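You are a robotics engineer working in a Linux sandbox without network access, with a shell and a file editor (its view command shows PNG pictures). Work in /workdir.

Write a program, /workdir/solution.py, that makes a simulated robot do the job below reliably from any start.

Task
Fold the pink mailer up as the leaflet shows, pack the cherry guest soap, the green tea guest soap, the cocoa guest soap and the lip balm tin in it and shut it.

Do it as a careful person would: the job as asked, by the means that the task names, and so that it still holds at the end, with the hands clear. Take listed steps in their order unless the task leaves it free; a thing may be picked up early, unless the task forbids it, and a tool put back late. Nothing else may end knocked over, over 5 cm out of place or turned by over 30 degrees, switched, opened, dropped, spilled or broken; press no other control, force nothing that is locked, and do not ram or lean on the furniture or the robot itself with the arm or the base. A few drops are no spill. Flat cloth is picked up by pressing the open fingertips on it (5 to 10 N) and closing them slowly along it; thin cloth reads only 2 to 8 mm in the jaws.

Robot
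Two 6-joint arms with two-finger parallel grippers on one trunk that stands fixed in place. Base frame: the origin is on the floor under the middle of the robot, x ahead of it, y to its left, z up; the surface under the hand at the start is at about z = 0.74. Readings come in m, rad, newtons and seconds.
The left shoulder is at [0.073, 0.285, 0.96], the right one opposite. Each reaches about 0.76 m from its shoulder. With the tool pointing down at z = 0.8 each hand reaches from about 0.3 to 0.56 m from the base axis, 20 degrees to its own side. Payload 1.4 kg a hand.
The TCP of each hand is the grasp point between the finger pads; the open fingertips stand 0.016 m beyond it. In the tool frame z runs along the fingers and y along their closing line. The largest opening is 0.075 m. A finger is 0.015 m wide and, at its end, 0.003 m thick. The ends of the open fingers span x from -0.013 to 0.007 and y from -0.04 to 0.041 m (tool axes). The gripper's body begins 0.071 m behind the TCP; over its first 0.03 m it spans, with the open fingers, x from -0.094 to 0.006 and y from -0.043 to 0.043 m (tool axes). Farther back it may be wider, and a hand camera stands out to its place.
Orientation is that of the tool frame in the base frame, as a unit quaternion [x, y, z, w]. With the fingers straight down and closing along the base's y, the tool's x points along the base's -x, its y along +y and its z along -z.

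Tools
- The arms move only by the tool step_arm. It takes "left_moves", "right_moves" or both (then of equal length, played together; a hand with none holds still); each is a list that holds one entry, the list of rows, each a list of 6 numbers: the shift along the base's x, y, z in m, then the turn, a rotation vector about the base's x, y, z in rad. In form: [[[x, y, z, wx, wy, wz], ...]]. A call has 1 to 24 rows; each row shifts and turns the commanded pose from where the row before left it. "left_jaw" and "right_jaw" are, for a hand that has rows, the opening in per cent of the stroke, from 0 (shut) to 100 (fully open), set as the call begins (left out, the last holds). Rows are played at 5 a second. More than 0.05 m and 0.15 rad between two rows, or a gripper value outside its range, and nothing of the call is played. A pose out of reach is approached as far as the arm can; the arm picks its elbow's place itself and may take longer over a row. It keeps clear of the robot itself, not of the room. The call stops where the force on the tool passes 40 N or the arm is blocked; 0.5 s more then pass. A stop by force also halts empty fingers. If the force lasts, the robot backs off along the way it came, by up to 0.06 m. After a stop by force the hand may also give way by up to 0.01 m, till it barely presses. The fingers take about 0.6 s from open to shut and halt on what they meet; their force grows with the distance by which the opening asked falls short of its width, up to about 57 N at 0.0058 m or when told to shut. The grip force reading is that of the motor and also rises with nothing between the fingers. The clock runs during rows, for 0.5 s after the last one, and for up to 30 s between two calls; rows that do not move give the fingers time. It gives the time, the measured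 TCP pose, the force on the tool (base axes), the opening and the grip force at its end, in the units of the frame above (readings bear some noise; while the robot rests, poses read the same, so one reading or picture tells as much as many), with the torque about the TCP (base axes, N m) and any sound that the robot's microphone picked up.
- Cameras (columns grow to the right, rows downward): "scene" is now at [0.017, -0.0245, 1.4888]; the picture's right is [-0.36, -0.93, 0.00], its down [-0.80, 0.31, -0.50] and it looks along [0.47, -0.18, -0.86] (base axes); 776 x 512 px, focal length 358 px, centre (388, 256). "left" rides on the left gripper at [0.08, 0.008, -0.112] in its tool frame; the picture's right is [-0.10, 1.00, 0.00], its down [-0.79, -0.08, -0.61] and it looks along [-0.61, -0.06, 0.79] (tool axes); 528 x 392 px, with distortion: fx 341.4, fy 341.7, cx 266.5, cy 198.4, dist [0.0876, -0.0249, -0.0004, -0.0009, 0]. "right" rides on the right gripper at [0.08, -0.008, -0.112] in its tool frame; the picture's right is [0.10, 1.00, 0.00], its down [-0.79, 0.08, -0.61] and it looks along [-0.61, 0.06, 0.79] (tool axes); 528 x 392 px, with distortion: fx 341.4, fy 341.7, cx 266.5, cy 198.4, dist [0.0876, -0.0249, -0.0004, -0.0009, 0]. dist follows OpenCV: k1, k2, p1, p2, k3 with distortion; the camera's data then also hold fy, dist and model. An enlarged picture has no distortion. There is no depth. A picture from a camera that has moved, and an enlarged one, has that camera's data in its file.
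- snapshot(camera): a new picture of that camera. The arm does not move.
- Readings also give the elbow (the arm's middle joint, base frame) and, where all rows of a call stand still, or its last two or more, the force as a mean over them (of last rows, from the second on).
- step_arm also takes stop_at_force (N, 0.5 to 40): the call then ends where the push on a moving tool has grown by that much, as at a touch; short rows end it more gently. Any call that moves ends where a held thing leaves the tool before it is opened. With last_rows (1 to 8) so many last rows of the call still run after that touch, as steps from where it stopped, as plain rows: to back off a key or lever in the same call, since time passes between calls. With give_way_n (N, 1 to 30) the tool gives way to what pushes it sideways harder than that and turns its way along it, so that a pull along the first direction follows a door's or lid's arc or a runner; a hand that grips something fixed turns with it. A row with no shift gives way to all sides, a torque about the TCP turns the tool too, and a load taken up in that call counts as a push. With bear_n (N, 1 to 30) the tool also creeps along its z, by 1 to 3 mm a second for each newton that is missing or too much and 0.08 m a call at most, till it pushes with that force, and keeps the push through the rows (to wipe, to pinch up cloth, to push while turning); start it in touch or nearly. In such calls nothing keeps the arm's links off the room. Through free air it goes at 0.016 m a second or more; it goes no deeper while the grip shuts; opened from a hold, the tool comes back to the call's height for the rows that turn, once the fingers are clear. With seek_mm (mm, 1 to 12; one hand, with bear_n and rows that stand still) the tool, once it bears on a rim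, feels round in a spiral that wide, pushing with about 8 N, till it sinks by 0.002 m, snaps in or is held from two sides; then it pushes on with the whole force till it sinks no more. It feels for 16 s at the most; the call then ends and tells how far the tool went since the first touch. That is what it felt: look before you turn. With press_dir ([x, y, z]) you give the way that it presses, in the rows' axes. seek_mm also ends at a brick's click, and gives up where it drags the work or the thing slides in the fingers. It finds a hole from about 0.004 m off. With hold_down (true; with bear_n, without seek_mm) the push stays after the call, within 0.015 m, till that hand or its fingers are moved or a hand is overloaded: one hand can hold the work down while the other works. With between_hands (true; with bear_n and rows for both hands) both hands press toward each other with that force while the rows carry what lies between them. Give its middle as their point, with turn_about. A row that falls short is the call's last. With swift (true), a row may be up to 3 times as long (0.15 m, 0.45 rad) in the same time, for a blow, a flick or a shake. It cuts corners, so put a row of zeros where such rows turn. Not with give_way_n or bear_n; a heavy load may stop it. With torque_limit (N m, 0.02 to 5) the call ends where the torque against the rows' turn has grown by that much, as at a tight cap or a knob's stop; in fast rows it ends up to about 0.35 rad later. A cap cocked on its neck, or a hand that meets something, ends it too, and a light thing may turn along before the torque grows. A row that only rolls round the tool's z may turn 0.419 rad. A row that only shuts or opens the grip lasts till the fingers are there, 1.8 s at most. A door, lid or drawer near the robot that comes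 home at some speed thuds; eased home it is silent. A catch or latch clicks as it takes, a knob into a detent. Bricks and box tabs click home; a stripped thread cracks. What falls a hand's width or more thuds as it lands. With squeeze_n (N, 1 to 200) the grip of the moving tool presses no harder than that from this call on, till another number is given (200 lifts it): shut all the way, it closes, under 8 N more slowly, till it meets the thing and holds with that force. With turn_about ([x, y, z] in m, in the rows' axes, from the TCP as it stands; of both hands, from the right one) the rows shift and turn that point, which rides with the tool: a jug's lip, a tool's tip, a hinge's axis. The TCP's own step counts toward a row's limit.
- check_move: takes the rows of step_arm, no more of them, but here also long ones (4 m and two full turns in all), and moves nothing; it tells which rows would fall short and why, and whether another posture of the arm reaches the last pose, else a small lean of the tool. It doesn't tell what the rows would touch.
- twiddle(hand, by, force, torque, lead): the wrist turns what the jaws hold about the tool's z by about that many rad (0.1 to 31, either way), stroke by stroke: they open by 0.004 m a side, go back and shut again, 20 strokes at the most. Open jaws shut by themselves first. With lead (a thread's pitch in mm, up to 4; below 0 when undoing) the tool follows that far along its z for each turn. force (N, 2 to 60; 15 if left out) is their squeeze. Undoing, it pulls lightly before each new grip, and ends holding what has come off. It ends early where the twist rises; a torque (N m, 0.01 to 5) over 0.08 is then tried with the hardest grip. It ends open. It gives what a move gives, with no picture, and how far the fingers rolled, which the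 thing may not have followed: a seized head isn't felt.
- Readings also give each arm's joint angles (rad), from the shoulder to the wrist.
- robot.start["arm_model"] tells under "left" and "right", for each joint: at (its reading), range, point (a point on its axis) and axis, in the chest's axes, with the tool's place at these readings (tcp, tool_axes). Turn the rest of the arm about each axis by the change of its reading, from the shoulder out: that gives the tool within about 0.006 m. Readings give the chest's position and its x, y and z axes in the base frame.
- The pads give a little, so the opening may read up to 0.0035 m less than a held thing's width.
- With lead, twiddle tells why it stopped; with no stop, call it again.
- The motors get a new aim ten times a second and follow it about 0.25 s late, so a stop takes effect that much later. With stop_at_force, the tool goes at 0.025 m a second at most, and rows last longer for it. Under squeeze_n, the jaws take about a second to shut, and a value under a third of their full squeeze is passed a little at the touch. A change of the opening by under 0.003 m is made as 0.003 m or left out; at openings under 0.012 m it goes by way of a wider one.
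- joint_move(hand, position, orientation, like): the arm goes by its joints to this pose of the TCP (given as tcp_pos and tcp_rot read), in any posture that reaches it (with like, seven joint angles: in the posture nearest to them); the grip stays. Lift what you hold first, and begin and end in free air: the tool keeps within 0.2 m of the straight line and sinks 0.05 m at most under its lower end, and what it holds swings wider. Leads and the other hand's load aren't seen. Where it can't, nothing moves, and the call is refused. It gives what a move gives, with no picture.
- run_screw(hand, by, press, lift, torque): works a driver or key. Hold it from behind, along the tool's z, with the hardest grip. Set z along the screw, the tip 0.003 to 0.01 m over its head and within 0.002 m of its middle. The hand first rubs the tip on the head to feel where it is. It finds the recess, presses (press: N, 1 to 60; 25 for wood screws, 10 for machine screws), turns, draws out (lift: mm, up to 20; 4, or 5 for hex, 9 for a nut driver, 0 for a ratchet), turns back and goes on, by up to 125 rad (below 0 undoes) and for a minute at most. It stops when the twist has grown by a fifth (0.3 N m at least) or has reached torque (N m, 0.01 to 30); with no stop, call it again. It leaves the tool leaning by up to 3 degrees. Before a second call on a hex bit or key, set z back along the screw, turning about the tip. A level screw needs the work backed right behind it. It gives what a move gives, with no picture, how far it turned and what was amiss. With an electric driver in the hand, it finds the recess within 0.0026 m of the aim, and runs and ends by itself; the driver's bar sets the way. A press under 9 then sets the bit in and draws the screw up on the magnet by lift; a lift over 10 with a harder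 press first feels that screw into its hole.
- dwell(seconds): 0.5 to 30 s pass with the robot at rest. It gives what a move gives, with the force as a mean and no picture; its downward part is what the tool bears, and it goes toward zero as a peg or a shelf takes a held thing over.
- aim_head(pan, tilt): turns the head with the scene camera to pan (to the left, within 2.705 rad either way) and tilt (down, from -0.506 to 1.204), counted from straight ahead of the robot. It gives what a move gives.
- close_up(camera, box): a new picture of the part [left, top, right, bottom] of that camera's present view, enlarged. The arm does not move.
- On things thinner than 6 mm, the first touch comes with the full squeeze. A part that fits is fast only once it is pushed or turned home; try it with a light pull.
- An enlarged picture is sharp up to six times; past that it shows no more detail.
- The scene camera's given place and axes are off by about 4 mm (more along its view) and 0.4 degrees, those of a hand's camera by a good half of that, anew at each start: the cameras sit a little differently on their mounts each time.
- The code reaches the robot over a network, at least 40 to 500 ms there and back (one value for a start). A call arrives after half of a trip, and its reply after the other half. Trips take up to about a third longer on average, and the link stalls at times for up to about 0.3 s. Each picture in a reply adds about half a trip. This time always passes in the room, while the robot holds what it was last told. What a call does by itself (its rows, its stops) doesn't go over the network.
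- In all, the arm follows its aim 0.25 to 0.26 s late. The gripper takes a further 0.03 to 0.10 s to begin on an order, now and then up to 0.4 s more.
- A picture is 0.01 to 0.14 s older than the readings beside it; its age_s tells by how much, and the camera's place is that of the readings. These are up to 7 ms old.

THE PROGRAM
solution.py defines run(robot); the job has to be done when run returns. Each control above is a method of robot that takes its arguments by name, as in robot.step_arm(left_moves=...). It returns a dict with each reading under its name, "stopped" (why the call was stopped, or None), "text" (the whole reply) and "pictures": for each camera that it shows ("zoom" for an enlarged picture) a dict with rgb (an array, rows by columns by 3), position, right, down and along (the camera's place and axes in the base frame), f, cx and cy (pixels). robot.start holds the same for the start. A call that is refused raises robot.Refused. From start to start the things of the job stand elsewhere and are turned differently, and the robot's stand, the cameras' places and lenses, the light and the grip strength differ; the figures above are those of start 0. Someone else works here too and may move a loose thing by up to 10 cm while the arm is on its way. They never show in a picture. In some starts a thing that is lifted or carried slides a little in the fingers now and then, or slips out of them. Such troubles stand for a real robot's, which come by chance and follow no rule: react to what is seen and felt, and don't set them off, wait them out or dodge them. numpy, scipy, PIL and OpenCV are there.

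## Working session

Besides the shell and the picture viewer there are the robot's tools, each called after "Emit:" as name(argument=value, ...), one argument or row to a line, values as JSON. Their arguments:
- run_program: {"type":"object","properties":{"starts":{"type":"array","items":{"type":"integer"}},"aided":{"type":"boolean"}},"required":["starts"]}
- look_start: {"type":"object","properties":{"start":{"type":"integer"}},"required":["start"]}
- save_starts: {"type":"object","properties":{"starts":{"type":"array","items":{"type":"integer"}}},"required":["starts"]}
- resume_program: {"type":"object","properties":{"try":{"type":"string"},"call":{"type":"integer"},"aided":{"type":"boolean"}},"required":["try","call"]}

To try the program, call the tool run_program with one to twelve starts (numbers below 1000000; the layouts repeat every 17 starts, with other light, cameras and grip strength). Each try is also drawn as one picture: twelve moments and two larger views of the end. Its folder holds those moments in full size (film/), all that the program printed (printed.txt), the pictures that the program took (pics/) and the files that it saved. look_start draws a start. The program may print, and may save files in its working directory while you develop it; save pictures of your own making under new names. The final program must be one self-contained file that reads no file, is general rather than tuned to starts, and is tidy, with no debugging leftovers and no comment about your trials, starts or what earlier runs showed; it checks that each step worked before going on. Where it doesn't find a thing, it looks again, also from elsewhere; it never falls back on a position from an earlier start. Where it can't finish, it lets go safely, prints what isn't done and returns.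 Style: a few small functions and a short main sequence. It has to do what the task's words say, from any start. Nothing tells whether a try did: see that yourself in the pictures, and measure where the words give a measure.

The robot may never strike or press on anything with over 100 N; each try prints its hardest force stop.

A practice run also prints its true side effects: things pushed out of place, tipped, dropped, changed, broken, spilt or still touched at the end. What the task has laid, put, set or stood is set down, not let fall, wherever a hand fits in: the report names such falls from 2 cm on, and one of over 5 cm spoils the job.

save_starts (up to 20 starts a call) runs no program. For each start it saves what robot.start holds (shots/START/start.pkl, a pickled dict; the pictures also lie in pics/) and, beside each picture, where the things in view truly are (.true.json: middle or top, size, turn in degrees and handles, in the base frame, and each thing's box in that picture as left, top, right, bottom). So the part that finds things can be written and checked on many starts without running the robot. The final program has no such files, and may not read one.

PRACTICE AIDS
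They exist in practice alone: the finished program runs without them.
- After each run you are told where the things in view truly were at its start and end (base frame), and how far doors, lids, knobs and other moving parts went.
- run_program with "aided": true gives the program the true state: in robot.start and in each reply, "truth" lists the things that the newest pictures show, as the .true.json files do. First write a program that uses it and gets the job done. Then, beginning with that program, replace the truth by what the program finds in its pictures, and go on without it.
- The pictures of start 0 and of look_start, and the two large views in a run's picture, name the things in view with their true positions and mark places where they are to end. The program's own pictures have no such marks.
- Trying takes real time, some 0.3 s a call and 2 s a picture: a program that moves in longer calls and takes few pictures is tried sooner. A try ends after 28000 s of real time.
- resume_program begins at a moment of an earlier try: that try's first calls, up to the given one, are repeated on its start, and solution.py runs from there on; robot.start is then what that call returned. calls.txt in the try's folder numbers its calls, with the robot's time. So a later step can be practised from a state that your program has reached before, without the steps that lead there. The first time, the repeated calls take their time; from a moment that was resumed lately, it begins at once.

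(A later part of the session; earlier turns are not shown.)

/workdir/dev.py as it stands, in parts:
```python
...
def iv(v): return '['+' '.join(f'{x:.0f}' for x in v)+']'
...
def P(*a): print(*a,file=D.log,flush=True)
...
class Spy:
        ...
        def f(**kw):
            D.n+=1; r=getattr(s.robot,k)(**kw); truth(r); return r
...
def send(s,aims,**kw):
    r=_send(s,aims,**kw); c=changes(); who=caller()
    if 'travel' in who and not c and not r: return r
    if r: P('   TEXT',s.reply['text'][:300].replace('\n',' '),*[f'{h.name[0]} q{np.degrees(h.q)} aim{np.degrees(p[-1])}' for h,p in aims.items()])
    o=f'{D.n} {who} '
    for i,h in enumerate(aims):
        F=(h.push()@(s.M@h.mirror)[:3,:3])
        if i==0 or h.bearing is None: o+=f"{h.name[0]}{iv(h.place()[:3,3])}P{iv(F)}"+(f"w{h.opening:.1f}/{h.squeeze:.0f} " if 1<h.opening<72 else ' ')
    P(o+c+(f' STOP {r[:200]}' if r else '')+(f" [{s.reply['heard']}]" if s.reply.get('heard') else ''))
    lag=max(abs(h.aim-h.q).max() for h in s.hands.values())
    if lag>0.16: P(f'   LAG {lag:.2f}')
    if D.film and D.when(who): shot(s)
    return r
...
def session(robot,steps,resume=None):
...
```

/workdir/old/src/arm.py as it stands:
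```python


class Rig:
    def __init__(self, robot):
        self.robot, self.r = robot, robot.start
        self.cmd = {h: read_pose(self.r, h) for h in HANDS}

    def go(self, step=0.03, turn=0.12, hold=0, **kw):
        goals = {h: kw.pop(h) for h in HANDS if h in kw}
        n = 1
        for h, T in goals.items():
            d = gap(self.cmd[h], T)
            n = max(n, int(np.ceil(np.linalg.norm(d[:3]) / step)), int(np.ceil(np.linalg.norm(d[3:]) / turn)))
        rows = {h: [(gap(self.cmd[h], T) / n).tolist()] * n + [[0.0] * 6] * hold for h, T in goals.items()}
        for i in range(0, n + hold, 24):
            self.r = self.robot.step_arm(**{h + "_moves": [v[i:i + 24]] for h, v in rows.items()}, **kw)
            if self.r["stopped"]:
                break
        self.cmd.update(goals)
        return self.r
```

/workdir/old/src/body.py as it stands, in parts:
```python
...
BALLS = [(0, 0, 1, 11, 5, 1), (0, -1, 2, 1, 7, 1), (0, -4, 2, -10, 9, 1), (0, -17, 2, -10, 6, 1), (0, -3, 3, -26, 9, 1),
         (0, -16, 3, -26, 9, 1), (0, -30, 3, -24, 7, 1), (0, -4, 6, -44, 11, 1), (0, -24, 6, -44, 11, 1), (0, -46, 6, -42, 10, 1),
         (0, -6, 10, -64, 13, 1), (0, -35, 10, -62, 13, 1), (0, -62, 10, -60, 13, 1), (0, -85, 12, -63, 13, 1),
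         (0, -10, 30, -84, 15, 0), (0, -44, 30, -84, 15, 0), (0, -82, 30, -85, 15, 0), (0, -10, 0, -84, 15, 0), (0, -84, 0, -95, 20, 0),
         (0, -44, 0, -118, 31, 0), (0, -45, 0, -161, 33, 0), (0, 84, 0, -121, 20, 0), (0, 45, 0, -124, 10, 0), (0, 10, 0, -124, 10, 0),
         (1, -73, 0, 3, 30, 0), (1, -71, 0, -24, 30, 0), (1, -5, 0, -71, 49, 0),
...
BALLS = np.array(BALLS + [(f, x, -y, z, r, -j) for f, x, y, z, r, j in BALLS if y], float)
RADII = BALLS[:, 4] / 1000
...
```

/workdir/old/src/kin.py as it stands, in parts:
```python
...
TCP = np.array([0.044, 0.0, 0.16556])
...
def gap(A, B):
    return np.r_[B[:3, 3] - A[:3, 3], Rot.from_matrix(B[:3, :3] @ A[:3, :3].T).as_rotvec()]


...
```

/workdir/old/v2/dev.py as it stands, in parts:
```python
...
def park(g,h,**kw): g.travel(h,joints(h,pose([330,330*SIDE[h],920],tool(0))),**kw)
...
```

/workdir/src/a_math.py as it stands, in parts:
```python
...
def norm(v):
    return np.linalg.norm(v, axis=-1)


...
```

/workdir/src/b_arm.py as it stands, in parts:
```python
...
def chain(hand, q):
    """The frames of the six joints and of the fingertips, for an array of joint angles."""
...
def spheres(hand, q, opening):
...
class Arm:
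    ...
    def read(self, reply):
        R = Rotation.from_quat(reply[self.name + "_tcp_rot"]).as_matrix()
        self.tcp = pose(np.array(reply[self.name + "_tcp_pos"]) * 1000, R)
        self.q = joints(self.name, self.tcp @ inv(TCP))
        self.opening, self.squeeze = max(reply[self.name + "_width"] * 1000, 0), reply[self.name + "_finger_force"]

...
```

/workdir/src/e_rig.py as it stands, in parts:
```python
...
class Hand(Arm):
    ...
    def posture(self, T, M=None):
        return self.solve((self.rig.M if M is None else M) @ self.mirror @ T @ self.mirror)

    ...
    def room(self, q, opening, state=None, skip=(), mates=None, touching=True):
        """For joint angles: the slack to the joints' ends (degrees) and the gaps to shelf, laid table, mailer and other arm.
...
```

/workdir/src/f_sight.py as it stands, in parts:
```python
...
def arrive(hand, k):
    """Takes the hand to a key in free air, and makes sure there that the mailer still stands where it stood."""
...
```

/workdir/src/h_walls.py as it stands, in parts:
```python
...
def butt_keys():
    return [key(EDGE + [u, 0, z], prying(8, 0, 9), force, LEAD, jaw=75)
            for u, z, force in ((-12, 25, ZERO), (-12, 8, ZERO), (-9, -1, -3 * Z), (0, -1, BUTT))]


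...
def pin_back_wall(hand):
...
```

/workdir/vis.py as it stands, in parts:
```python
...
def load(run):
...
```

```bash
cd /workdir && cat src/d_eye.py; cat mock.py | head -70
```

```text
class Shape:
    """A thing made of flat convex parts: their planes, which of these show its colour, and points along their edges."""

    def __init__(self, outlines, height, creases=None):
        self.planes, self.coloured, rows = [], [], []
        for k, outline in enumerate(outlines):
            planes = prism(outline, 0, height, 0.2)
            folds = [(abs(planes @ [*at, 0, 1]) < 2) & (abs(planes[:, :3] @ axis) < 0.01)
                     for at, axis in creases[k]] if creases else [True]
            self.planes.append(planes)
            self.coloured.append(np.any(folds, 0) | (planes[:, 2] != 0))
            corners = hull(outline, 0.2)
            for a, b in zip(corners, np.roll(corners, -1, 0)):
                count = int(norm(b - a) / (7 if creases else 3)) + 1
                rows += [(k, *a + (b - a) * (i + 0.5) / count, z, *unit(b - a), 0) for i in range(count) for z in (0, height)]
        rows = np.array(rows)
        self.owner, self.points, self.tangents = rows[:, 0].astype(int), rows[:, 1:4], rows[:, 4:]

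    def edges(self, parts):
        R = parts[self.owner, :3, :3]
        return np.einsum("nij,nj->ni", R, self.points) + parts[self.owner, :3, 3], np.einsum("nij,nj->ni", R, self.tangents)

    def cast(self, parts, rays):
        """For rays from the origin: how many times their length they go to meet the thing, and whether it shows its colour."""
        depth, coloured = np.full(len(rays), np.inf), np.zeros(len(rays), bool)
        for planes, faces, T in zip(self.planes, self.coloured, parts):
            planes = np.float32(planes @ inv(T))
            slope = planes[:, :3] @ np.float32(rays.T) + 1e-9
            t = -planes[:, 3:] / slope
            entry = np.where(slope < 0, t, 0)
            near = entry.max(0)
            hit = (near < np.where(slope > 0, t, np.inf).min(0)) & (near < depth)
            depth[hit], coloured[hit] = near[hit], faces[entry[:, hit].argmax(0)]
        return depth, coloured


MAILER = Shape([panel[3] for panel in PANELS.values()], CARD,
               [[(at, axis) for other, (parent, at, axis, _) in PANELS.items() if parent and name in (other, parent)]
                for name in PANELS])


def panels(M, angles):
    return np.array(list(frames(M, angles).values()))


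def camera_pose(picture):
    u, _, vt = np.linalg.svd(np.array([picture["right"], picture["down"], picture["along"]], float).T)
    return pose(np.array(picture["position"]) * 1000, u @ vt)


class View:
    """A picture without distortion, its camera's place C, its colours, and where the robot is not in the way."""

    def __init__(self, picture, C, balls):
        self.picture, self.C, self.balls = picture, C, balls
        self.f, self.centre = picture["f"], np.array([picture["cx"], picture["cy"]])
        logs = np.log(cv2.GaussianBlur(np.float32(picture["rgb"]), (0, 0), 0.8) + 10)
        red, blue = logs[..., 0] - logs[..., 1], logs[..., 2] - logs[..., 1]
        wood = (red > 0.08) & (red < 0.45) & (blue < -0.2) & (red + blue > -0.3)
        usual = np.median(np.r_[np.c_[red[wood], blue[wood], logs[..., 1][wood]][::17], [(0.21, -0.35, 5)]], 0)
        self.red, self.blue, self.light = red - float(usual[0] - 0.21), blue - float(usual[1] + 0.35), logs[..., 1] - float(usual[2])
        self.pink = ramp(self.red + self.blue, -0.05, 0.29) * ramp(self.red - self.blue, -0.05, 0.05)
        self.wood = np.float32((abs(self.red - 0.23) < 0.12) & (self.blue < -0.23) & (abs(self.red + self.blue + 0.14) < 0.13))
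        dark = np.uint8((self.light < -0.45) & (self.red < 0.16) & (self.red + self.blue < 0.15))
        size = int(4 * self.f * C[2, 2] / (TABLE - C[2, 3])) + 3
        hidden = cv2.morphologyEx(dark, cv2.MORPH_OPEN, np.ones((size, size)))
        for centre, radius in zip(apply(inv(C), balls[:, :3]), balls[:, 3]):
            if centre[2] > radius + 0.5 * norm(centre[:2]):
                cv2.circle(hidden, np.int32(self.pixels(centre)), int(self.f * radius * norm(centre) / centre[2] ** 2), 1, -1)
        self.clear = np.float32(1 - cv2.dilate(hidden, np.ones((7, 7))))

    def pixels(self, points):
        return points[..., :2] / np.maximum(points[..., 2:], 1) * self.f + self.centre

    def sample(self, image, points):
        """The image's values where these points (rows by columns, in the camera's frame) show; zero outside."""
        return cv2.remap(image, np.float32(self.pixels(points) - 0.5), None, cv2.INTER_LINEAR)

    def cover(self, M, angles):
        """The part of the picture that the mailer covers."""
        mask = np.zeros(self.pink.shape, np.uint8)
        for name, T in frames(inv(self.C) @ M, angles).items():
            corners = apply(T, [(*corner, CARD / 2) for corner in PANELS[name][3]])
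            if corners[:, 2].min() > 20:
                cv2.fillPoly(mask, [np.int32(self.pixels(corners))], 1)
        return mask

    def match(self, shape, image, parts, reach):
        """Looks for the edges of the thing's colour near where they should be, with the parts given in the camera's frame.
        Returns the edge points found, the planes of sight through their finds, and how many should have been seen."""
        points, along = shape.edges(parts)
        seen = np.flatnonzero(self.sample(self.clear, points[None])[0] > 0.99)
        across = unit(np.cross(points[seen], along[seen]))
        (near, left), (far, right) = (shape.cast(parts, points[seen] + s * across) for s in (-0.4, 0.4))
        keep = (left != right) & (np.minimum(near, far) > 1 - 5 / norm(points[seen]))
        seen, across = seen[keep], (across * np.where(left, 1, -1)[:, None])[keep]
        if len(seen) < 10:
            return seen[:0], across[:0], 0
        s = np.arange(-30, 31) * max(reach / 20, 0.5 * np.median(points[seen, 2]) / self.f, 0.3)
        line = points[seen, None] + across[:, None] * s[:, None]
        values, clear, s = self.sample(image, line), self.sample(self.clear, line) > 0.99, s[3:-3]
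        fall = (values[:, :-6] - values[:, 6:]) * (clear[:, :-6] & clear[:, 6:])
        best = np.argmax(fall * np.exp(-0.5 * (s / reach) ** 2), 1)
        peak = fall[np.arange(len(best)), best]
        weight = np.maximum(fall - 0.5 * peak[:, None], 1e-9) * (abs(np.arange(len(s)) - best[:, None]) < 6)
        offset = weight @ s / weight.sum(1)
        good = (peak > 0.4) & (abs(offset) < 2 * reach)
        sight = unit(np.cross(points[seen] + across * offset[:, None], along[seen]))
        return seen[good], sight[good], len(seen)


def fit(shape, views, images, place, spread, reaches):
    """The numbers x for which the thing's parts, at place(x), lie on the edges in the pictures; x is expected within spread.
    Also returns the covariance of x, how many edge points fit, and their share of those that should be seen."""
    x, spread = np.zeros(len(spread)), np.array(spread, float)
    for reach in reaches:
        found = [view.match(shape, image, inv(view.C) @ place(x), reach) for view, image in zip(views, images)]

        def misfit(x):
            points = shape.edges(place(x))[0]
            return np.concatenate([(apply(inv(view.C), points[k]) * sight).sum(1) for view, (k, sight, _) in zip(views, found)])

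        r, step = misfit(x), 0 * x
        J = np.array([(misfit(x + d) - r) / d.sum() for d in np.diag(spread / 1000)]).T
        for softness in (2, 1, 0.5, 0.35, 0.3):
            weighted = J.T / (1 + ((r + J @ step) / (reach * softness)) ** 2) / reach ** 2
            covariance = np.linalg.inv(weighted @ J + np.diag(spread ** -2))
            step = -covariance @ (weighted @ r + x / spread ** 2)
        x += step
    count = (abs(r + J @ step) < 0.75 * reaches[-1]).sum()
    return x, covariance, count, count / max(sum(f[2] for f in found), 1)


def seek(score, M, reach, turn, step, turn_step):
    """The place along the table near M with the best score, by grids that grow finer."""
    for _ in range(3):
        shifts = np.arange(-(reach // step), reach // step + 1) * step
        places = M @ slide(*grid(shifts, shifts, np.arange(-(turn // turn_step), turn // turn_step + 1) * turn_step).T)
        scores = np.concatenate([score(np.float32(places[i:i + 2000])) for i in range(0, len(places), 2000)])
        M, reach, turn, step, turn_step = places[scores.argmax()], step, min(turn, turn_step), step / 2.5, turn_step / 2.5
    return M, scores.max()


def seek_mailer(views, M, angles, reach, turn):
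    """The place near M where the mailer covers what is pink and leaves the wood around it bare."""
    marks = []
    for view in views:
        rays = apply(inv(view.C) @ M, grid(np.arange(-190, 380, 22), np.arange(-286, 287, 22), [0]))
        depth = MAILER.cast(inv(view.C) @ panels(M, angles), rays)[0]
        marks.append((apply(inv(M) @ view.C, rays * np.minimum(depth, 1)[:, None]), np.where(depth < 2, 1, -1),
                      (np.float32(view.pink > 0.7) * (view.red < 0.5) - view.wood) * view.clear))
    return seek(lambda places: sum(view.sample(image, apply(inv(view.C) @ places, points)) @ signs
                                   for view, (points, signs, image) in zip(views, marks)), M, reach, turn, 25, 10)
exec(open('/workdir/dev.py').read())
from lay import L
class Mock:
    class Refused(Exception): pass
    def __init__(s,n):
        s.start=pickle.load(open(f'/workdir/shots/{n}/start.pkl','rb')); s.r=dict(s.start); s.r['stopped']=None
        s.T={h:pose(s.r[h+'_tcp_pos'],Rotation.from_quat(s.r[h+'_tcp_rot']).as_matrix()) for h in SIDE}
    def step_arm(s,**kw):
        r=s.r=dict(s.r); k=3 if kw.get('swift') else 1; assert len({len(kw[h+'_moves'][0]) for h in SIDE if h+'_moves' in kw})==1
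        for h in SIDE:
            if h+'_moves' not in kw: continue
            rows=np.array(kw[h+'_moves'][0]); assert len(rows)<=24 and norm(rows[:,:3]).max()<.05*k and norm(rows[:,3:]).max()<.15*k,rows
            for w in rows: s.T[h]=pose(s.T[h][:3,3]+w[:3],spin(w[3:])@s.T[h][:3,:3])
            r[h+'_tcp_pos']=s.T[h][:3,3]; r[h+'_tcp_rot']=Rotation.from_matrix(s.T[h][:3,:3]).as_quat()
            if h+'_jaw' in kw: r[h+'_width']=max(kw[h+'_jaw']*.00075,.002)
        r['clock']+=len(rows)*.2+.8; r['heard']='click' if 'lock' in caller() else None; return r
def world(n):
    os.makedirs('/tmp/off',exist_ok=True); os.chdir('/tmp/off')
    rig=Rig(Spy(Mock(n))); T=L[n]; t=T['pink mailer']; rig.M=pose([*np.array(t['centre'][:2])*1e3,740],rot(Z,t['yaw']+90))
    g=rig.ground; g.seen[:]=1; g.bare[:]=1; C=g.CELLS
    edge=MAILER.edges(panels(rig.M,{}))[0][:,0].min()-30; g.bare[:,C[...,0]<edge]=0
    for a,b in (('cherry guest soap','green tea guest soap'),('cocoa guest soap','lip balm tin')):
        if a in T and b in T:
            B=pose((np.array(T[a]['centre'])+T[b]['centre'])*500,rot(Z,T[a]['yaw']+90)); p=apply(inv(B),C); g.bare[0][(abs(p[...,0])<103)&(abs(p[...,1])<43)]=0
    g.bare[:,(C[...,0]>rig.M[0,3]+300)&(C[...,1]>rig.M[1,3]+230)]=0; g.settle()
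    rig.true={k:pose(np.array(v['centre'])*1e3,rot(Z,v['yaw']+90)) for k,v in T.items() if 'soap' in k or 'tin' in k}
    return rig
look=lambda *a,**k:None
def track(rig,v,loose={}): rig.reply['clock']+=.8; return True
_lean=Arm.leaning
def leaning(s,q,*a,**k):
    r=_lean(s,q,*a,**k)
    if q.ndim>1: return r
    if (r<LOW).any() or (r>HIGH).any(): P('   ! leaned out of range',caller(),np.degrees(np.minimum(r-LOW,HIGH-r)))
    return q
Arm.leaning=leaning
def send(s,aims,**kw):
    r=_send(s,aims,**kw)
    for h,path in aims.items():
        m=h.room(np.array(path),h.opening).min(0)
        if (m<[3,8,3,2,10]).any(): P('   ! tight',h.name,caller(),iv(m))
    return r
Rig.send=send
def mark(rig,name): pass
if __name__=='__main__':
    quiet=len(sys.argv)>3
    if quiet: Hand.choose=_choose; sweep=_sweep
    for n in map(int,sys.argv[1:]):
        rig=world(n); P('#####',n); t0=time.time()
        try:
            for h in rig.hands.values(): h.park()
            for step in MOCK if 'MOCK' in globals() else (fold_walls,fold_next_side,fold_next_side): step(rig)
        except Trouble as e: P('FAILED',e,' '.join(f.name for f in traceback.extract_tb(e.__traceback__)))
        P(f'   sim {rig.reply["clock"]:.0f} cpu {time.time()-t0:.1f}')
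```

```bash
cd /workdir; sed -n '/take_front_wall right\|take_front_wall left/,$p' runs/124_start0/log.txt | cut -c1-170 | grep -v "choose\|place" | head -90; echo; sed -n '/break_back_crease/,/raise_front_wall/p' runs/124_start1/log.txt | cut -c1-170
```

```text
=== 67 take_front_wall left t=91 real=109
71 track  300/0.67 moved [-1 -0 -0] err [-0.4 -0.3 -0.6]  
72 pin_back_wall/touch_down r[95 -47 12]P[-0 1 3] 
73 pin_back_wall/touch_down r[97 -47 7]P[1 -1 -5] 
74 take_front_wall/pin_back_wall r[95 -46 4]P[-0 0 -13] 
78 track  227/0.81 moved [-0 -0 -0] err [-0.8 -0.5 -0.6]  
79 fold_walls/take_front_wall l[-104 63 15]P[-1 -0 3] 
80 fold_walls/take_front_wall l[-101 61 7]P[0 0 -2] 
81 fold_walls/take_front_wall l[-87 60 8]P[6 -0 -3] 
82 fold_walls/take_front_wall l[-94 54 30]P[3 1 3] B=2 M[452 -174 -9 2]
83 fold_walls/take_front_wall l[-67 50 90]P[3 -0 1] F=6 B=22 M[457 -175 -9 22]
84 fold_walls/take_front_wall l[-38 43 123]P[3 -1 -1]w25.1/0 B=44 M[470 -177 -9 44]
85 fold_walls/take_front_wall l[-41 41 121]P[2 -1 -1]w2.3/57 B=46 M[472 -177 -9 47]
=== 85 break_back_crease left t=116 real=148
86 fold_walls/break_back_crease l[11 42 152]P[2 -0 -1]w2.3/57 F=1 B=69 M[493 -181 -9 69]
88 break_back_crease/withdraw r[93 -46 56]P[0 0 -0] F=4 B=61 L=4 M[498 -183 -10 65]
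90 park/travel r[50 124 263]P[0 -0 -1]  M[500 -183 -10 65]
92 fold_walls/break_back_crease l[-64 39 80]P[-1 -1 -4]w2.3/57 F=24 B=30 M[468 -177 -9 25]
94 fold_walls/break_back_crease l[-88 43 24]P[1 -1 -7]w2.3/56 F=48 M[452 -171 -9 0]
=== 95 raise_back_wall right t=130 real=184
98 track  471/0.74 moved [1 3 1] err [ 0.  -0.1 -0. ] B30(29) 
   sweep r 70>-60 70>-60 60>-80 70>-80 40>-100 30>-120 40>-120 40>-100 40>-80 [15 217 13 2 99]
100 arrive/travel r[152 154 48]P[1 -1 -0] L=0
102 track  361/0.81 moved [-1 -0 0] err [ 0.1 -0.5 -0. ]  
103 fold_walls/raise_back_wall r[110 105 90]P[-2 -1 1] B=66 rw=14 L=3 M[454 -167 -7 1]
105 fold_walls/raise_back_wall r[3 78 60]P[-3 -3 -4] rbe=-5 rw=3 L=8
107 fold_walls/raise_back_wall r[3 78 59]P[-3 -3 -4] 
109 fold_walls/raise_back_wall r[3 78 59]P[-3 -3 -4] 
111 fold_walls/raise_back_wall r[112 100 106]P[0 0 1] rbe=-1 B=80 L=1
=== 112 raise_front_wall left t=158 real=244
113 fold_walls/raise_front_wall l[-62 41 33]P[-2 0 -2]w2.3/56 F=90 M[454 -173 -8 0]
115 fold_walls/raise_front_wall l[-62 40 34]P[1 -1 -5]w2.3/57 
120 track  427/0.89 moved [3 -1 1] err [ 0.6  0.2 -0.3] B80(79) 
=== 120 hold_box left t=165 real=265
121 fold_side/hold_box l[-65 44 32]P[-0 0 -10]w2.3/57 
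124 track  357/0.86 moved [0 -0 0] err [ 0.7  0.  -0.2]  
=== 124 fold_ear right t=169 real=274
   sweep r 30>-80 30>-80 30>-80 30>-80 30>-80 30>-80 30>-100 [43 119 38 11 55]
127 track  322/0.90 moved [-0 -1 -0] err [ 0.3 -0.7 -0.4]  
128 fold_ear/push_round r[-44 70 36]P[-1 -1 -1] rfe=153
129 fold_ear/push_round r[-44 70 36]P[-1 -1 -1] 
130 fold_ear/push_round r[-39 143 82]P[-0 2 2] rfe=87
=== 130 fold_ear right t=183 real=308
   sweep r 60>-60 60>-60 60>-60 60>-60 60>-60 60>-60 60>-60 [32 137 29 10 93]
134 track  296/0.84 moved [0 1 0] err [ 0.7 -0.2 -0.3]  
135 fold_ear/push_round r[50 71 43]P[2 -2 -1] rbe=137 B=62
136 fold_ear/push_round r[51 71 43]P[3 -2 -1] 
137 fold_ear/push_round r[12 151 69]P[-1 1 1] rbe=78
=== 137 raise_flap right t=196 real=343
140 track  235/0.43 483/0.83 moved [0 -1 -0] err [ 1.  -0.7 -0.6]  
141 fold_side/raise_flap l[-65 47 46]P[-0 -0 -1]w2.0/57 lt=4 lo=2 M[453 -172 -8 7]
143 fold_side/raise_flap r[-12 205 27]P[1 -2 -1] rt=-3 ro=-8 ri=-2
145 fold_side/raise_flap l[-65 51 32]P[-0 1 -11]w2.3/57 rt=-0 ro=0 ri=-0 lt=1 lo=1 M[458 -163 -8 0]
147 fold_side/raise_flap r[-18 172 27]P[1 -1 -1] F=91
149 fold_side/raise_flap r[-16 144 36]P[1 -2 -1] 
151 fold_side/raise_flap r[-8 119 46]P[1 -1 -2] 
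153 fold_side/raise_flap r[1 93 52]P[1 -0 -1] rfe=90 M[458 -166 -8 0]
155 fold_side/raise_flap r[13 107 99]P[1 -0 -1] rfe=87
157 fold_side/raise_flap r[11 145 98]P[2 0 -2] 
=== 158 roll_over right t=211 real=395
159 fold_side/roll_over r[15 116 102]P[3 -0 -3] 
160 fold_side/roll_over r[7 106 80]P[2 -0 -1] 
161 fold_side/roll_over r[-1 102 64]P[2 0 -2] 
162 fold_side/roll_over r[5 98 53]P[1 0 -1] 
163 fold_side/roll_over r[24 96 41]P[4 -0 -4] 
164 fold_side/roll_over r[47 89 42]P[4 0 -3]w66.0/0 
165 fold_side/roll_over r[43 92 30]P[2 0 -1]w56.1/0 
166 fold_side/roll_over r[41 93 26]P[3 -0 -2]w43.9/0 
167 fold_side/roll_over r[42 94 24]P[3 -0 -3]w33.0/0 
168 fold_side/roll_over r[42 99 23]P[2 0 -1]w11.9/0 
=== 168 lock right t=224 real=427
169 fold_side/lock r[42 95 23]P[1 1 -1]w2.6/8 rbe=89
170 fold_side/lock r[35 94 14]P[-2 1 -3]w2.6/7 B=74
171 fold_side/lock r[33 94 12]P[-3 1 -5]w2.6/8 
172 fold_side/lock r[30 94 9]P[-1 2 -9]w2.6/8 
   LAG 0.17
173 lock/withdraw r[35 94 15]P[-0 -0 -0]w2.6/7 
174 lock/withdraw r[35 93 15]P[0 -0 -1]w29.7/0 rfe=85 rbe=78
175 lock/withdraw r[31 96 78]P[-3 0 3]w29.7/0 
FAILED Trouble('the tabs of the right wall do not click in')  fold_next_side fold_side lock require
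=== 175 FAILED t=238 real=471

=== 67 break_back_crease right t=91 real=112
68 fold_walls/break_back_crease r[8 39 150]P[1 0 1]w2.3/53 F=2 B=68 M[499 62 22 68]
70 break_back_crease/withdraw l[94 -21 51]P[0 -0 0] L=2
72 park/travel l[-15 394 189]P[0 0 1] B=66
73 fold_walls/break_back_crease r[-67 38 74]P[3 -2 -7]w2.3/53 F=26 B=24 M[472 52 22 23]
75 fold_walls/break_back_crease r[-86 40 22]P[0 -0 -8]w2.3/53 F=47 B=17 M[461 46 22 0]
=== 76 raise_back_wall left t=103 real=145
79 track  427/0.77 moved [0 -1 0] err [-0.  -0.3  0.1] B16(17) 
   sweep l 60>-40 60>-40 70>-80 70>-100 50>-100 30>-100 30>-120 30>-100 40>-100 [17 152 -4 2 99]
83 track  439/0.81 moved [0 1 -0] err [-0.   0.5 -0.1]  
84 fold_walls/raise_back_wall l[-12 76 52]P[-1 -0 -1]  M[466 41 20 0]
86 fold_walls/raise_back_wall l[-12 76 52]P[-1 -0 -1] 
88 fold_walls/raise_back_wall l[-12 76 52]P[-1 -0 -1] 
90 fold_walls/raise_back_wall l[108 101 106]P[0 0 1] L=-1
=== 91 raise_front_wall right t=128 real=202
```

```bash
cd /workdir && for s in 9 14 0; do echo "--- $s"; sed -n '1,/=== .* break_back/p' runs/124_start$s/log.txt | cut -c1-330 | grep -v "^[0-9]* fold_walls/take_front" | head -48; done
```

```text
--- 9
=== 0 survey t=0 real=0
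gauge [-15.8  -3.8  -0.8] edge 230.0
=== 50 lay_out t=80 real=83
   place l [368 -81 21] -> [428 -111 -3] 1.9 [44 43 21 99] [33 246 28 99] rim 35
   place r [368 -81 21] -> [428 -96 21] 2.1 [13 57 21 99] [22 210 28 99] rim 25
   choose l lay_out/drag 0.1 20>-40 [51 69 33 30 99]
   choose r lay_out/drag 0.1 20>-40 [64 167 33 30 99]
53 track  273/0.81 moved [0 -0 -0] err [ 0.1 -0.2 -0. ]  
56 track  284/0.77 moved [-1 0 0] err [-0.8 -0.   0.2]  
57 drag/touch_down l[30 123 14]P[1 -0 -2] 
58 drag/touch_down l[26 130 3]P[1 -0 -5] 
59 drag/touch_down r[33 126 14]P[1 -1 -3] 
60 drag/touch_down r[27 126 4]P[1 -0 -6] 
61 lay_out/drag l[116 58 4]P[2 -2 -4] r[17 171 4]P[0 2 -6]  M[415 -98 10 0]
62 drag/withdraw l[17 129 44]P[-1 0 4] 
63 drag/withdraw r[19 121 48]P[-0 1 3] 
67 track  47/0.07 470/0.77 moved [-30 9 12] err [-0.7 -0.3  0.3]  
   place l [398 -102 10] -> [428 -102 -2] 1.6 [42 43 21 99] [33 246 28 99] rim 25
   place r [398 -102 10] -> [428 -102 22] 2.3 [12 56 21 99] [20 209 28 99] rim 25
   choose l lay_out/drag 0.1 20>-40 [51 116 33 30 99]
   choose r lay_out/drag 0.1 20>-40 [65 168 33 30 99]
70 track  384/0.76 moved [-0 -0 -0] err [-0.7 -0.6  0.2]  
74 track  312/0.77 moved [-0 -0 -0] err [-0.8 -0.7  0.2]  
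75 drag/touch_down l[30 126 13]P[1 -0 -1] 
76 drag/touch_down l[27 128 3]P[1 -1 -5] 
77 drag/touch_down r[32 126 13]P[0 -0 -2] 
78 drag/touch_down r[26 124 3]P[1 -0 -6] 
79 lay_out/drag l[79 116 4]P[2 -1 -3] r[29 136 4]P[1 1 -6]  M[430 -101 5 0]
80 drag/withdraw l[20 129 44]P[-0 1 3] 
81 drag/withdraw r[23 128 49]P[-0 0 2] 
85 track  474/0.74 moved [-15 -3 7] err [-0.5  0.2 -0.1]  
   place l [414 -105 4] -> [414 -105 4] 0.6 [44 24 21 99] [25 234 28 99] rim 35
   place r [414 -105 4] -> [429 -90 22] 1.8 [14 61 21 99] [25 207 28 99] rim 15
=== 85 take_front_wall left t=136 real=154
   choose r take_front_wall/pin_back_wall 0.3 40>-100 [28 273 27 23 51]
89 track  241/0.68 moved [-0 0 -0] err [-0.7  0.3 -0.1]  
90 pin_back_wall/touch_down r[102 -50 19]P[0 -1 -1] 
91 pin_back_wall/touch_down r[96 -49 6]P[1 -1 -5] 
92 take_front_wall/pin_back_wall r[95 -47 3]P[-0 -0 -14] 
   TEXT clock: 152.9 left_tcp_pos: [0.3117, -0.0533, 0.7957] left_tcp_rot: [0.644, 0.761, 0.047, 0.07] left_force: [-3.0, 7.9, 0.3] left_moment: [-0.07, 0.08, -0.08] left_width: 0.0749 left_finger_force: 0.0 left_joint angles: [1.04, 0.845, 0.0, 1.374, 0.82, 1.707, -0.372] left_elbow: [0.1701, 0.113, 1.135] l q[ 59.6  48.4  78.8
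94 arrive/travel l[-106 71 33]P[0 0 0]  STOP left hand out of reach, approached as far as the arm can
FAILED Trouble('left hand out of reach, approached as far as the arm can')  fold_walls take_front_wall arrive travel go play require
=== 94 FAILED t=153 real=173
--- 14
=== 0 survey t=0 real=0
gauge [ 1.3 -3.1 -0.4] edge 250.0
=== 51 lay_out t=66 real=74
   place l [413 -112 -19] -> [428 -97 -19] 1.4 [33 59 21 99] [35 212 28 99] rim 25
   place r [413 -112 -19] -> [428 -67 23] 2.1 [17 70 21 99] [38 196 28 99] rim 39
   choose l lay_out/drag 0.1 20>-40 [38 224 33 30 99]
   choose r lay_out/drag 0.1 20>-40 [50 101 33 30 99]
54 track  379/0.75 moved [0 -0 0] err [ 0.2 -0.1  0. ]  
57 track  344/0.74 moved [0 1 0] err [0.5 1.3 0.1]  
58 drag/touch_down l[29 125 12]P[-0 0 1] 
59 drag/touch_down l[28 125 4]P[1 -0 -5] 
60 drag/touch_down r[33 127 12]P[1 -2 -6] 
61 drag/touch_down r[28 129 3]P[1 -1 -8] 
62 lay_out/drag l[37 147 5]P[0 1 -3] r[37 110 4]P[1 -1 -4]  M[423 -97 -19 0]
63 drag/withdraw l[22 129 46]P[-1 1 4] 
64 drag/withdraw r[27 130 50]P[-0 0 2] 
68 track  454/0.75 moved [-4 -4 0] err [-0.4 -0.9  0.2]  
   place l [424 -101 -19] -> [424 -101 -19] 0.3 [33 54 21 99] [35 208 28 99] rim 25
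   place r [424 -101 -19] -> [424 -71 23] 2.1 [16 66 21 99] [39 191 28 99] rim 39
=== 68 take_front_wall left t=89 real=104
   choose r take_front_wall/pin_back_wall 0.1 30>-100 [35 268 31 25 78]
72 track  274/0.60 moved [1 1 -0] err [ 0.1 -0.3  0.1]  
73 pin_back_wall/touch_down r[106 -52 20]P[-0 -2 -4] 
74 pin_back_wall/touch_down r[99 -48 6]P[0 -1 -5] 
75 take_front_wall/pin_back_wall r[100 -45 5]P[-0 -0 -14] 
78 track  306/0.77 moved [-0 0 -0] err [-0.1 -0.2  0.1]  
=== 85 break_back_crease left t=114 real=141
--- 0
=== 0 survey t=0 real=0
gauge [-5.5  1.  -0.1] edge 240.0
=== 50 lay_out t=65 real=75
   place l [456 -182 -6] -> [441 -167 -12] 1.5 [18 70 21 99] [36 250 28 99] rim 35
   place r [456 -182 -6] -> [396 -152 18] 18.3 [2 9 21 99] [7 189 28 99] rim 15
   choose l lay_out/drag 0.2 20>-40 [31 226 32 29 99]
   choose r lay_out/drag 0.1 20>-40 [60 149 33 30 99]
53 track  313/0.70 moved [0 0 0] err [0.3 0.2 0. ]  
56 track  296/0.72 moved [-0 1 0] err [0.  0.9 0.2]  
57 drag/touch_down l[34 120 21]P[3 -1 -5] 
58 drag/touch_down l[26 127 4]P[1 -0 -5] 
59 drag/touch_down r[36 129 16]P[1 -1 -5] 
60 drag/touch_down r[27 127 4]P[1 -0 -7] 
61 lay_out/drag l[24 135 3]P[-1 2 -4] r[3 119 4]P[-2 -1 -5]  M[452 -174 -9 0]
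62 drag/withdraw l[23 126 42]P[-2 0 3] 
63 drag/withdraw r[29 132 47]P[-1 0 4] 
67 track  387/0.68 moved [6 -6 2] err [ 0.5 -0.  -0.5]  
   place l [447 -173 -10] -> [447 -173 -10] 0.9 [12 72 21 99] [35 258 28 99] rim 35
   place r [447 -173 -10] -> [402 -143 20] 15.9 [2 22 21 99] [13 186 28 99] rim 5
=== 67 take_front_wall left t=91 real=109
   choose r take_front_wall/pin_back_wall 0.2 40>-100 [32 272 27 23 56]
71 track  300/0.67 moved [-1 -0 -0] err [-0.4 -0.3 -0.6]  
72 pin_back_wall/touch_down r[95 -47 12]P[-0 1 3] 
73 pin_back_wall/touch_down r[97 -47 7]P[1 -1 -5] 
74 take_front_wall/pin_back_wall r[95 -46 4]P[-0 0 -13] 
78 track  227/0.81 moved [-0 -0 -0] err [-0.8 -0.5 -0.6]  
=== 85 break_back_crease left t=116 real=148
```

```bash
cd /workdir && python3 - <<'E'
s=open('dev.py').read()
s=s.replace("""    if r: P('   TEXT',s.reply['text'][:300].replace('\\n',' '),*[f'{h.name[0]} q{np.degrees(h.q)} aim{np.degrees(p[-1])}' for h,p in aims.items()])
""","""    if r and 'left the tool' not in r:
        P('   STOPPED',*[f'{h.name[0]} q{iv(np.degrees(h.q))} aim{iv(np.degrees(p[-1]))}' for h,p in aims.items()],[k for k in s.reply if ' ' in k and len(k)>20])
        if 'reach' in r:
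            h,p=next(iter(aims.items())); A,B=chain(h.name,np.array([h.q,p[-1]]))[6]@TCP
            P('   CHECK',s.robot.check_move(**{h.name+'_moves':[[(gap(A,B)/[1000,1000,1000,1,1,1]).tolist()]]})['text'][:400].replace('\\n',' '))
""")
open('dev.py','w').write(s)
E
cat > solution.py <<'E'
exec(open('/workdir/dev.py').read())
def steps(rig):
    hand=rig.hands['left']
    hover, low, down, butt = butt_keys()
    hand.park()
    pin_back_wall(hand.mate)
    try: arrive(hand, hover)
    except Trouble as e:
        P(e); P(hand.room(hand.posture(hover.T),75)); hand.go(hand.posture(hover.T)); hand.go(hand.posture(low.T))
def run(robot): session(robot, steps, resume=('124_start9',85))
E
grep STOP -B3 runs/121_start0/log.txt runs/124_start0/log.txt | cut -c1-600 | head
```

```text
runs/121_start0/log.txt-106 pin_back_wall/touch_down r[95 -51 14]P[-0 -0 0] 
runs/121_start0/log.txt-107 pin_back_wall/touch_down r[90 -49 3]P[0 0 -3] 
runs/121_start0/log.txt-108 take_front_wall/pin_back_wall r[88 -47 -1]P[-0 0 -16] 
runs/121_start0/log.txt:110 arrive/travel l[-137 101 35]P[0 0 0]  STOP left hand out of reach, approached as far as the arm can
```

Emit:
resume_program(
  try="124_start9",
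  call=85,
  aided=true,
)

```text
start 9: the program ran to its end; ended at 154 s after 12 calls; force stops 0; side effects: mailer back is still touched; picture: runs/125_start9/film.png
truly, at the start (base frame, m): pink mailer middle [0.384, -0.077, 0.741], turned -68.0 degrees; cherry guest soap middle [0.445, 0.204, 0.757], turned -92.0 degrees; pink mailer inside top [0.388, -0.076, 0.743], turned -68.0 degrees; green tea guest soap middle [0.545, 0.201, 0.757], turned -92.0 degrees; cocoa guest soap middle [0.438, -0.454, 0.757], turned -63.0 degrees; lip balm tin middle [0.528, -0.41, 0.757], turned -63.0 degrees; pink mailer right front ear middle [0.344, -0.231, 0.741], turned to -0.0 degrees (shut 90.0, open 0.0); pink mailer left wall top middle [0.321, 0.081, 0.741], turned to 0.0 degrees (shut 90.0, open 0.0); pink mailer left front ear middle [0.249, 0.007, 0.741], turned to -0.0 degrees (shut 90.0, open 0.0); pink mailer left outer wall middle [0.334, 0.048, 0.741], turned to 0.0 degrees (shut 90.0, open 0.0); pink mailer left inner wall middle [0.308, 0.113, 0.741], turned to 0.0 degrees (shut 90.0, open 0.0); pink mailer right outer wall middle [0.434, -0.202, 0.741], turned to 0.0 degrees (shut 90.0, open 0.0); pink mailer right wall top middle [0.447, -0.235, 0.741], turned to 0.0 degrees (shut 90.0, open 0.0); pink mailer right inner wall middle [0.46, -0.267, 0.741], turned to 0.0 degrees (shut 90.0, open 0.0); pink mailer front wall middle [0.296, -0.112, 0.741], turned to 0.0 degrees (shut 90.0, open 0.0); pink mailer left back ear middle [0.424, 0.077, 0.741], turned to 0.0 degrees (shut 90.0, open 0.0)
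truly, at the end (base frame, m): pink mailer middle [0.43, -0.101, 0.742], turned -85.0 degrees; cherry guest soap middle [0.445, 0.204, 0.757], turned -92.0 degrees; pink mailer inside top [0.434, -0.1, 0.743], turned -85.0 degrees; green tea guest soap middle [0.545, 0.201, 0.757], turned -92.0 degrees; cocoa guest soap middle [0.438, -0.454, 0.757], turned -63.0 degrees; lip balm tin middle [0.528, -0.41, 0.757], turned -63.0 degrees; pink mailer back wall middle [0.525, -0.093, 0.741], turned to -0.0 degrees (shut 90.0, open 0.0); pink mailer left front ear middle [0.325, 0.02, 0.742], turned to 0.0 degrees (shut 90.0, open 0.0); pink mailer front wall middle [0.335, -0.108, 0.742], turned to 0.0 degrees (shut 90.0, open 0.0); pink mailer left back ear middle [0.513, 0.035, 0.742], turned to 0.0 degrees (shut 90.0, open 0.0); pink mailer lid middle [0.619, -0.085, 0.741], turned to 0.0 degrees (shut 90.0, open 0.0); pink mailer left lid wing middle [0.611, 0.03, 0.742], turned to 0.0 degrees (shut 90.0, open 0.0); pink mailer left outer wall middle [0.419, 0.034, 0.742], turned to 0.0 degrees (shut 90.0, open 0.0); pink mailer left wall top middle [0.416, 0.069, 0.742], turned to 0.1 degrees (shut 90.0, open 0.0); pink mailer right back ear middle [0.534, -0.221, 0.742], turned to 0.0 degrees (shut 90.0, open 0.0); pink mailer left inner wall middle [0.413, 0.103, 0.742], turned to -0.0 degrees (shut 90.0, open 0.0)
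truly, parts that move: pink mailer right front ear turns from 90 (shut) to 0 (open) degrees: -0 at the start, -0 to -0 on the way, 0 at the end; pink mailer left wall top turns from 90 (shut) to 0 (open) degrees: 0 at the start, 0 to 0.1 on the way, 0.1 at the end; pink mailer left front ear turns from 90 (shut) to 0 (open) degrees: -0 at the start, -0 to -0 on the way, 0 at the end; pink mailer left outer wall turns from 90 (shut) to 0 (open) degrees: 0 at the start, 0 to 0 on the way, 0 at the end; pink mailer left inner wall turns from 90 (shut) to 0 (open) degrees: 0 at the start, 0 to 0 on the way, -0 at the end; pink mailer right outer wall turns from 90 (shut) to 0 (open) degrees: 0 at the start, 0 to 0 on the way, -0 at the end; pink mailer right wall top turns from 90 (shut) to 0 (open) degrees: 0 at the start, 0 to 0 on the way, 0 at the end; pink mailer right inner wall turns from 90 (shut) to 0 (open) degrees: 0 at the start, 0 to 0 on the way, -0 at the end
```

```bash
cd /workdir && d=$(ls -d runs/* | sort | tail -1); cut -c1-500 $d/log.txt; grep TEXT runs/124_start9/log.txt | cut -c280-500
```

```text
86 park/travel l[-77 461 190]P[-0 0 -1]  M[430 -101 5 0]
   choose r pin_back_wall 0.3 40>-100 [28 273 27 23 51]
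89 track  233/0.66 moved [-0 0 -0] err [-0.8  0.2 -0.1]  
90 pin_back_wall/touch_down r[99 -49 16]P[0 -1 -0] 
91 pin_back_wall/touch_down r[97 -49 6]P[1 -1 -5] 
92 pin_back_wall r[96 -47 3]P[0 -0 -14] 
   STOPPED l q[60 48 79 48 7 -22] aim[60 50 76 47 9 -20] ['left hand out of reach, approached as far as the arm can', "left joints allow a turn about the tool's z of"]
   CHECK left hand would fall short: row 1 (row 1: the arm would meet the other arm; short by 0.013 m and 0.052 rad; no clear posture reaches the last pose from here; it does with the tool turned by [-0.14, -0.209, -0.017] rad about the base axes)
95 arrive/travel l[-108 73 35]P[0 0 0]  STOP left hand out of reach, approached as far as the arm can
left hand out of reach, approached as far as the arm can
[40.9 79.  57.  99.  41.6]
   STOPPED l q[60 48 79 47 7 -22] aim[60 50 76 47 9 -20] ['left hand out of reach, approached as far as the arm can', "left joints allow a turn about the tool's z of"]
   CHECK left hand would fall short: row 1 (row 1: the arm would meet the other arm; short by 0.013 m and 0.052 rad; no clear posture reaches the last pose from here; it does with the tool turned by [-0.14, -0.209, -0.017] rad about the base axes)
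97  l[-108 73 34]P[0 0 0]  STOP left hand out of reach, approached as far as the arm can
FAILED Trouble('left hand out of reach, approached as far as the arm can')  go play require
=== 97 FAILED t=153 real=152
elbow: [0.1701, 0.113, 1.135] l q[ 59.6  48.4  78.8  47.    7.7 -21.3] aim[ 60.   50.1  76.2  47.1   8.6 -19.8]
```

```bash
cd /workdir && cat > t1.py <<'E'
exec(open('/workdir/dev.py').read())
for run in ('125_start9','121_start0'):
    st=pickle.load(open(f'runs/{run}/states.pkl','rb')); s=st[max(st)]
    l,r=s[2]['left'],s[2]['right']
    for nm,qr in (('q',r['q']),('bearing',r['bearing'])):
        a=spheres('left',l['q'],75); b=spheres('right',qr,0)
        d=norm(a[:,None]-b)-RADII[:,None]-RADII
        idx=np.dstack(np.unravel_index(np.argsort(d.ravel())[:3],d.shape))[0]
        print(run,nm,[(BALLS[i,:5].tolist(),BALLS[j,:5].tolist(),round(float(d[i,j]))) for i,j in idx])
    fl,fr=chain('left',l['q']),chain('right',r['q'])
    print([iv(f[:3,3]) for f in fl]);print([iv(f[:3,3]) for f in fr])
E
python3 t1.py
```

```text
125_start9 q [([3.0, -71.0, 0.0, 51.0, 30.0], [2.0, -60.0, 0.0, 75.0, 40.0], 42), ([3.0, -5.0, 0.0, 4.0, 49.0], [2.0, -60.0, 0.0, 75.0, 40.0], 52), ([3.0, -71.0, 0.0, 51.0, 30.0], [2.0, -60.0, 0.0, 135.0, 37.0], 62)]
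125_start9 bearing [([3.0, -71.0, 0.0, 51.0, 30.0], [2.0, -60.0, 0.0, 75.0, 40.0], 26), ([3.0, -73.0, 0.0, 78.0, 30.0], [2.0, -60.0, 0.0, 75.0, 40.0], 41), ([3.0, -5.0, 0.0, 4.0, 49.0], [2.0, -60.0, 0.0, 75.0, 40.0], 50)]
['[60 300 960]', '[70 283 960]', '[170 113 1136]', '[287 -86 1036]', '[290 -92 962]', '[290 -92 962]', '[313 -52 781]']
['[60 -300 960]', '[79 -293 960]', '[305 -208 1066]', '[529 -123 988]', '[540 -119 914]', '[540 -119 914]', '[522 -37 747]']
121_start0 q [([3.0, -5.0, 0.0, 4.0, 49.0], [2.0, -60.0, 0.0, 75.0, 40.0], 48), ([3.0, -71.0, 0.0, 51.0, 30.0], [2.0, -60.0, 0.0, 135.0, 37.0], 56), ([3.0, -71.0, 0.0, 51.0, 30.0], [2.0, -60.0, 0.0, 75.0, 40.0], 61)]
121_start0 bearing [([3.0, -71.0, 0.0, 51.0, 30.0], [2.0, -60.0, 0.0, 75.0, 40.0], 31), ([3.0, -71.0, 0.0, 51.0, 30.0], [2.0, -60.0, 0.0, 135.0, 37.0], 36), ([3.0, -5.0, 0.0, 4.0, 49.0], [2.0, -60.0, 0.0, 75.0, 40.0], 39)]
['[60 300 960]', '[71 283 960]', '[196 83 1077]', '[328 -127 1028]', '[325 -123 954]', '[325 -123 954]', '[333 -65 777]']
['[60 -300 960]', '[80 -296 960]', '[307 -248 1086]', '[536 -200 991]', '[547 -198 918]', '[547 -198 918]', '[552 -140 740]']
```

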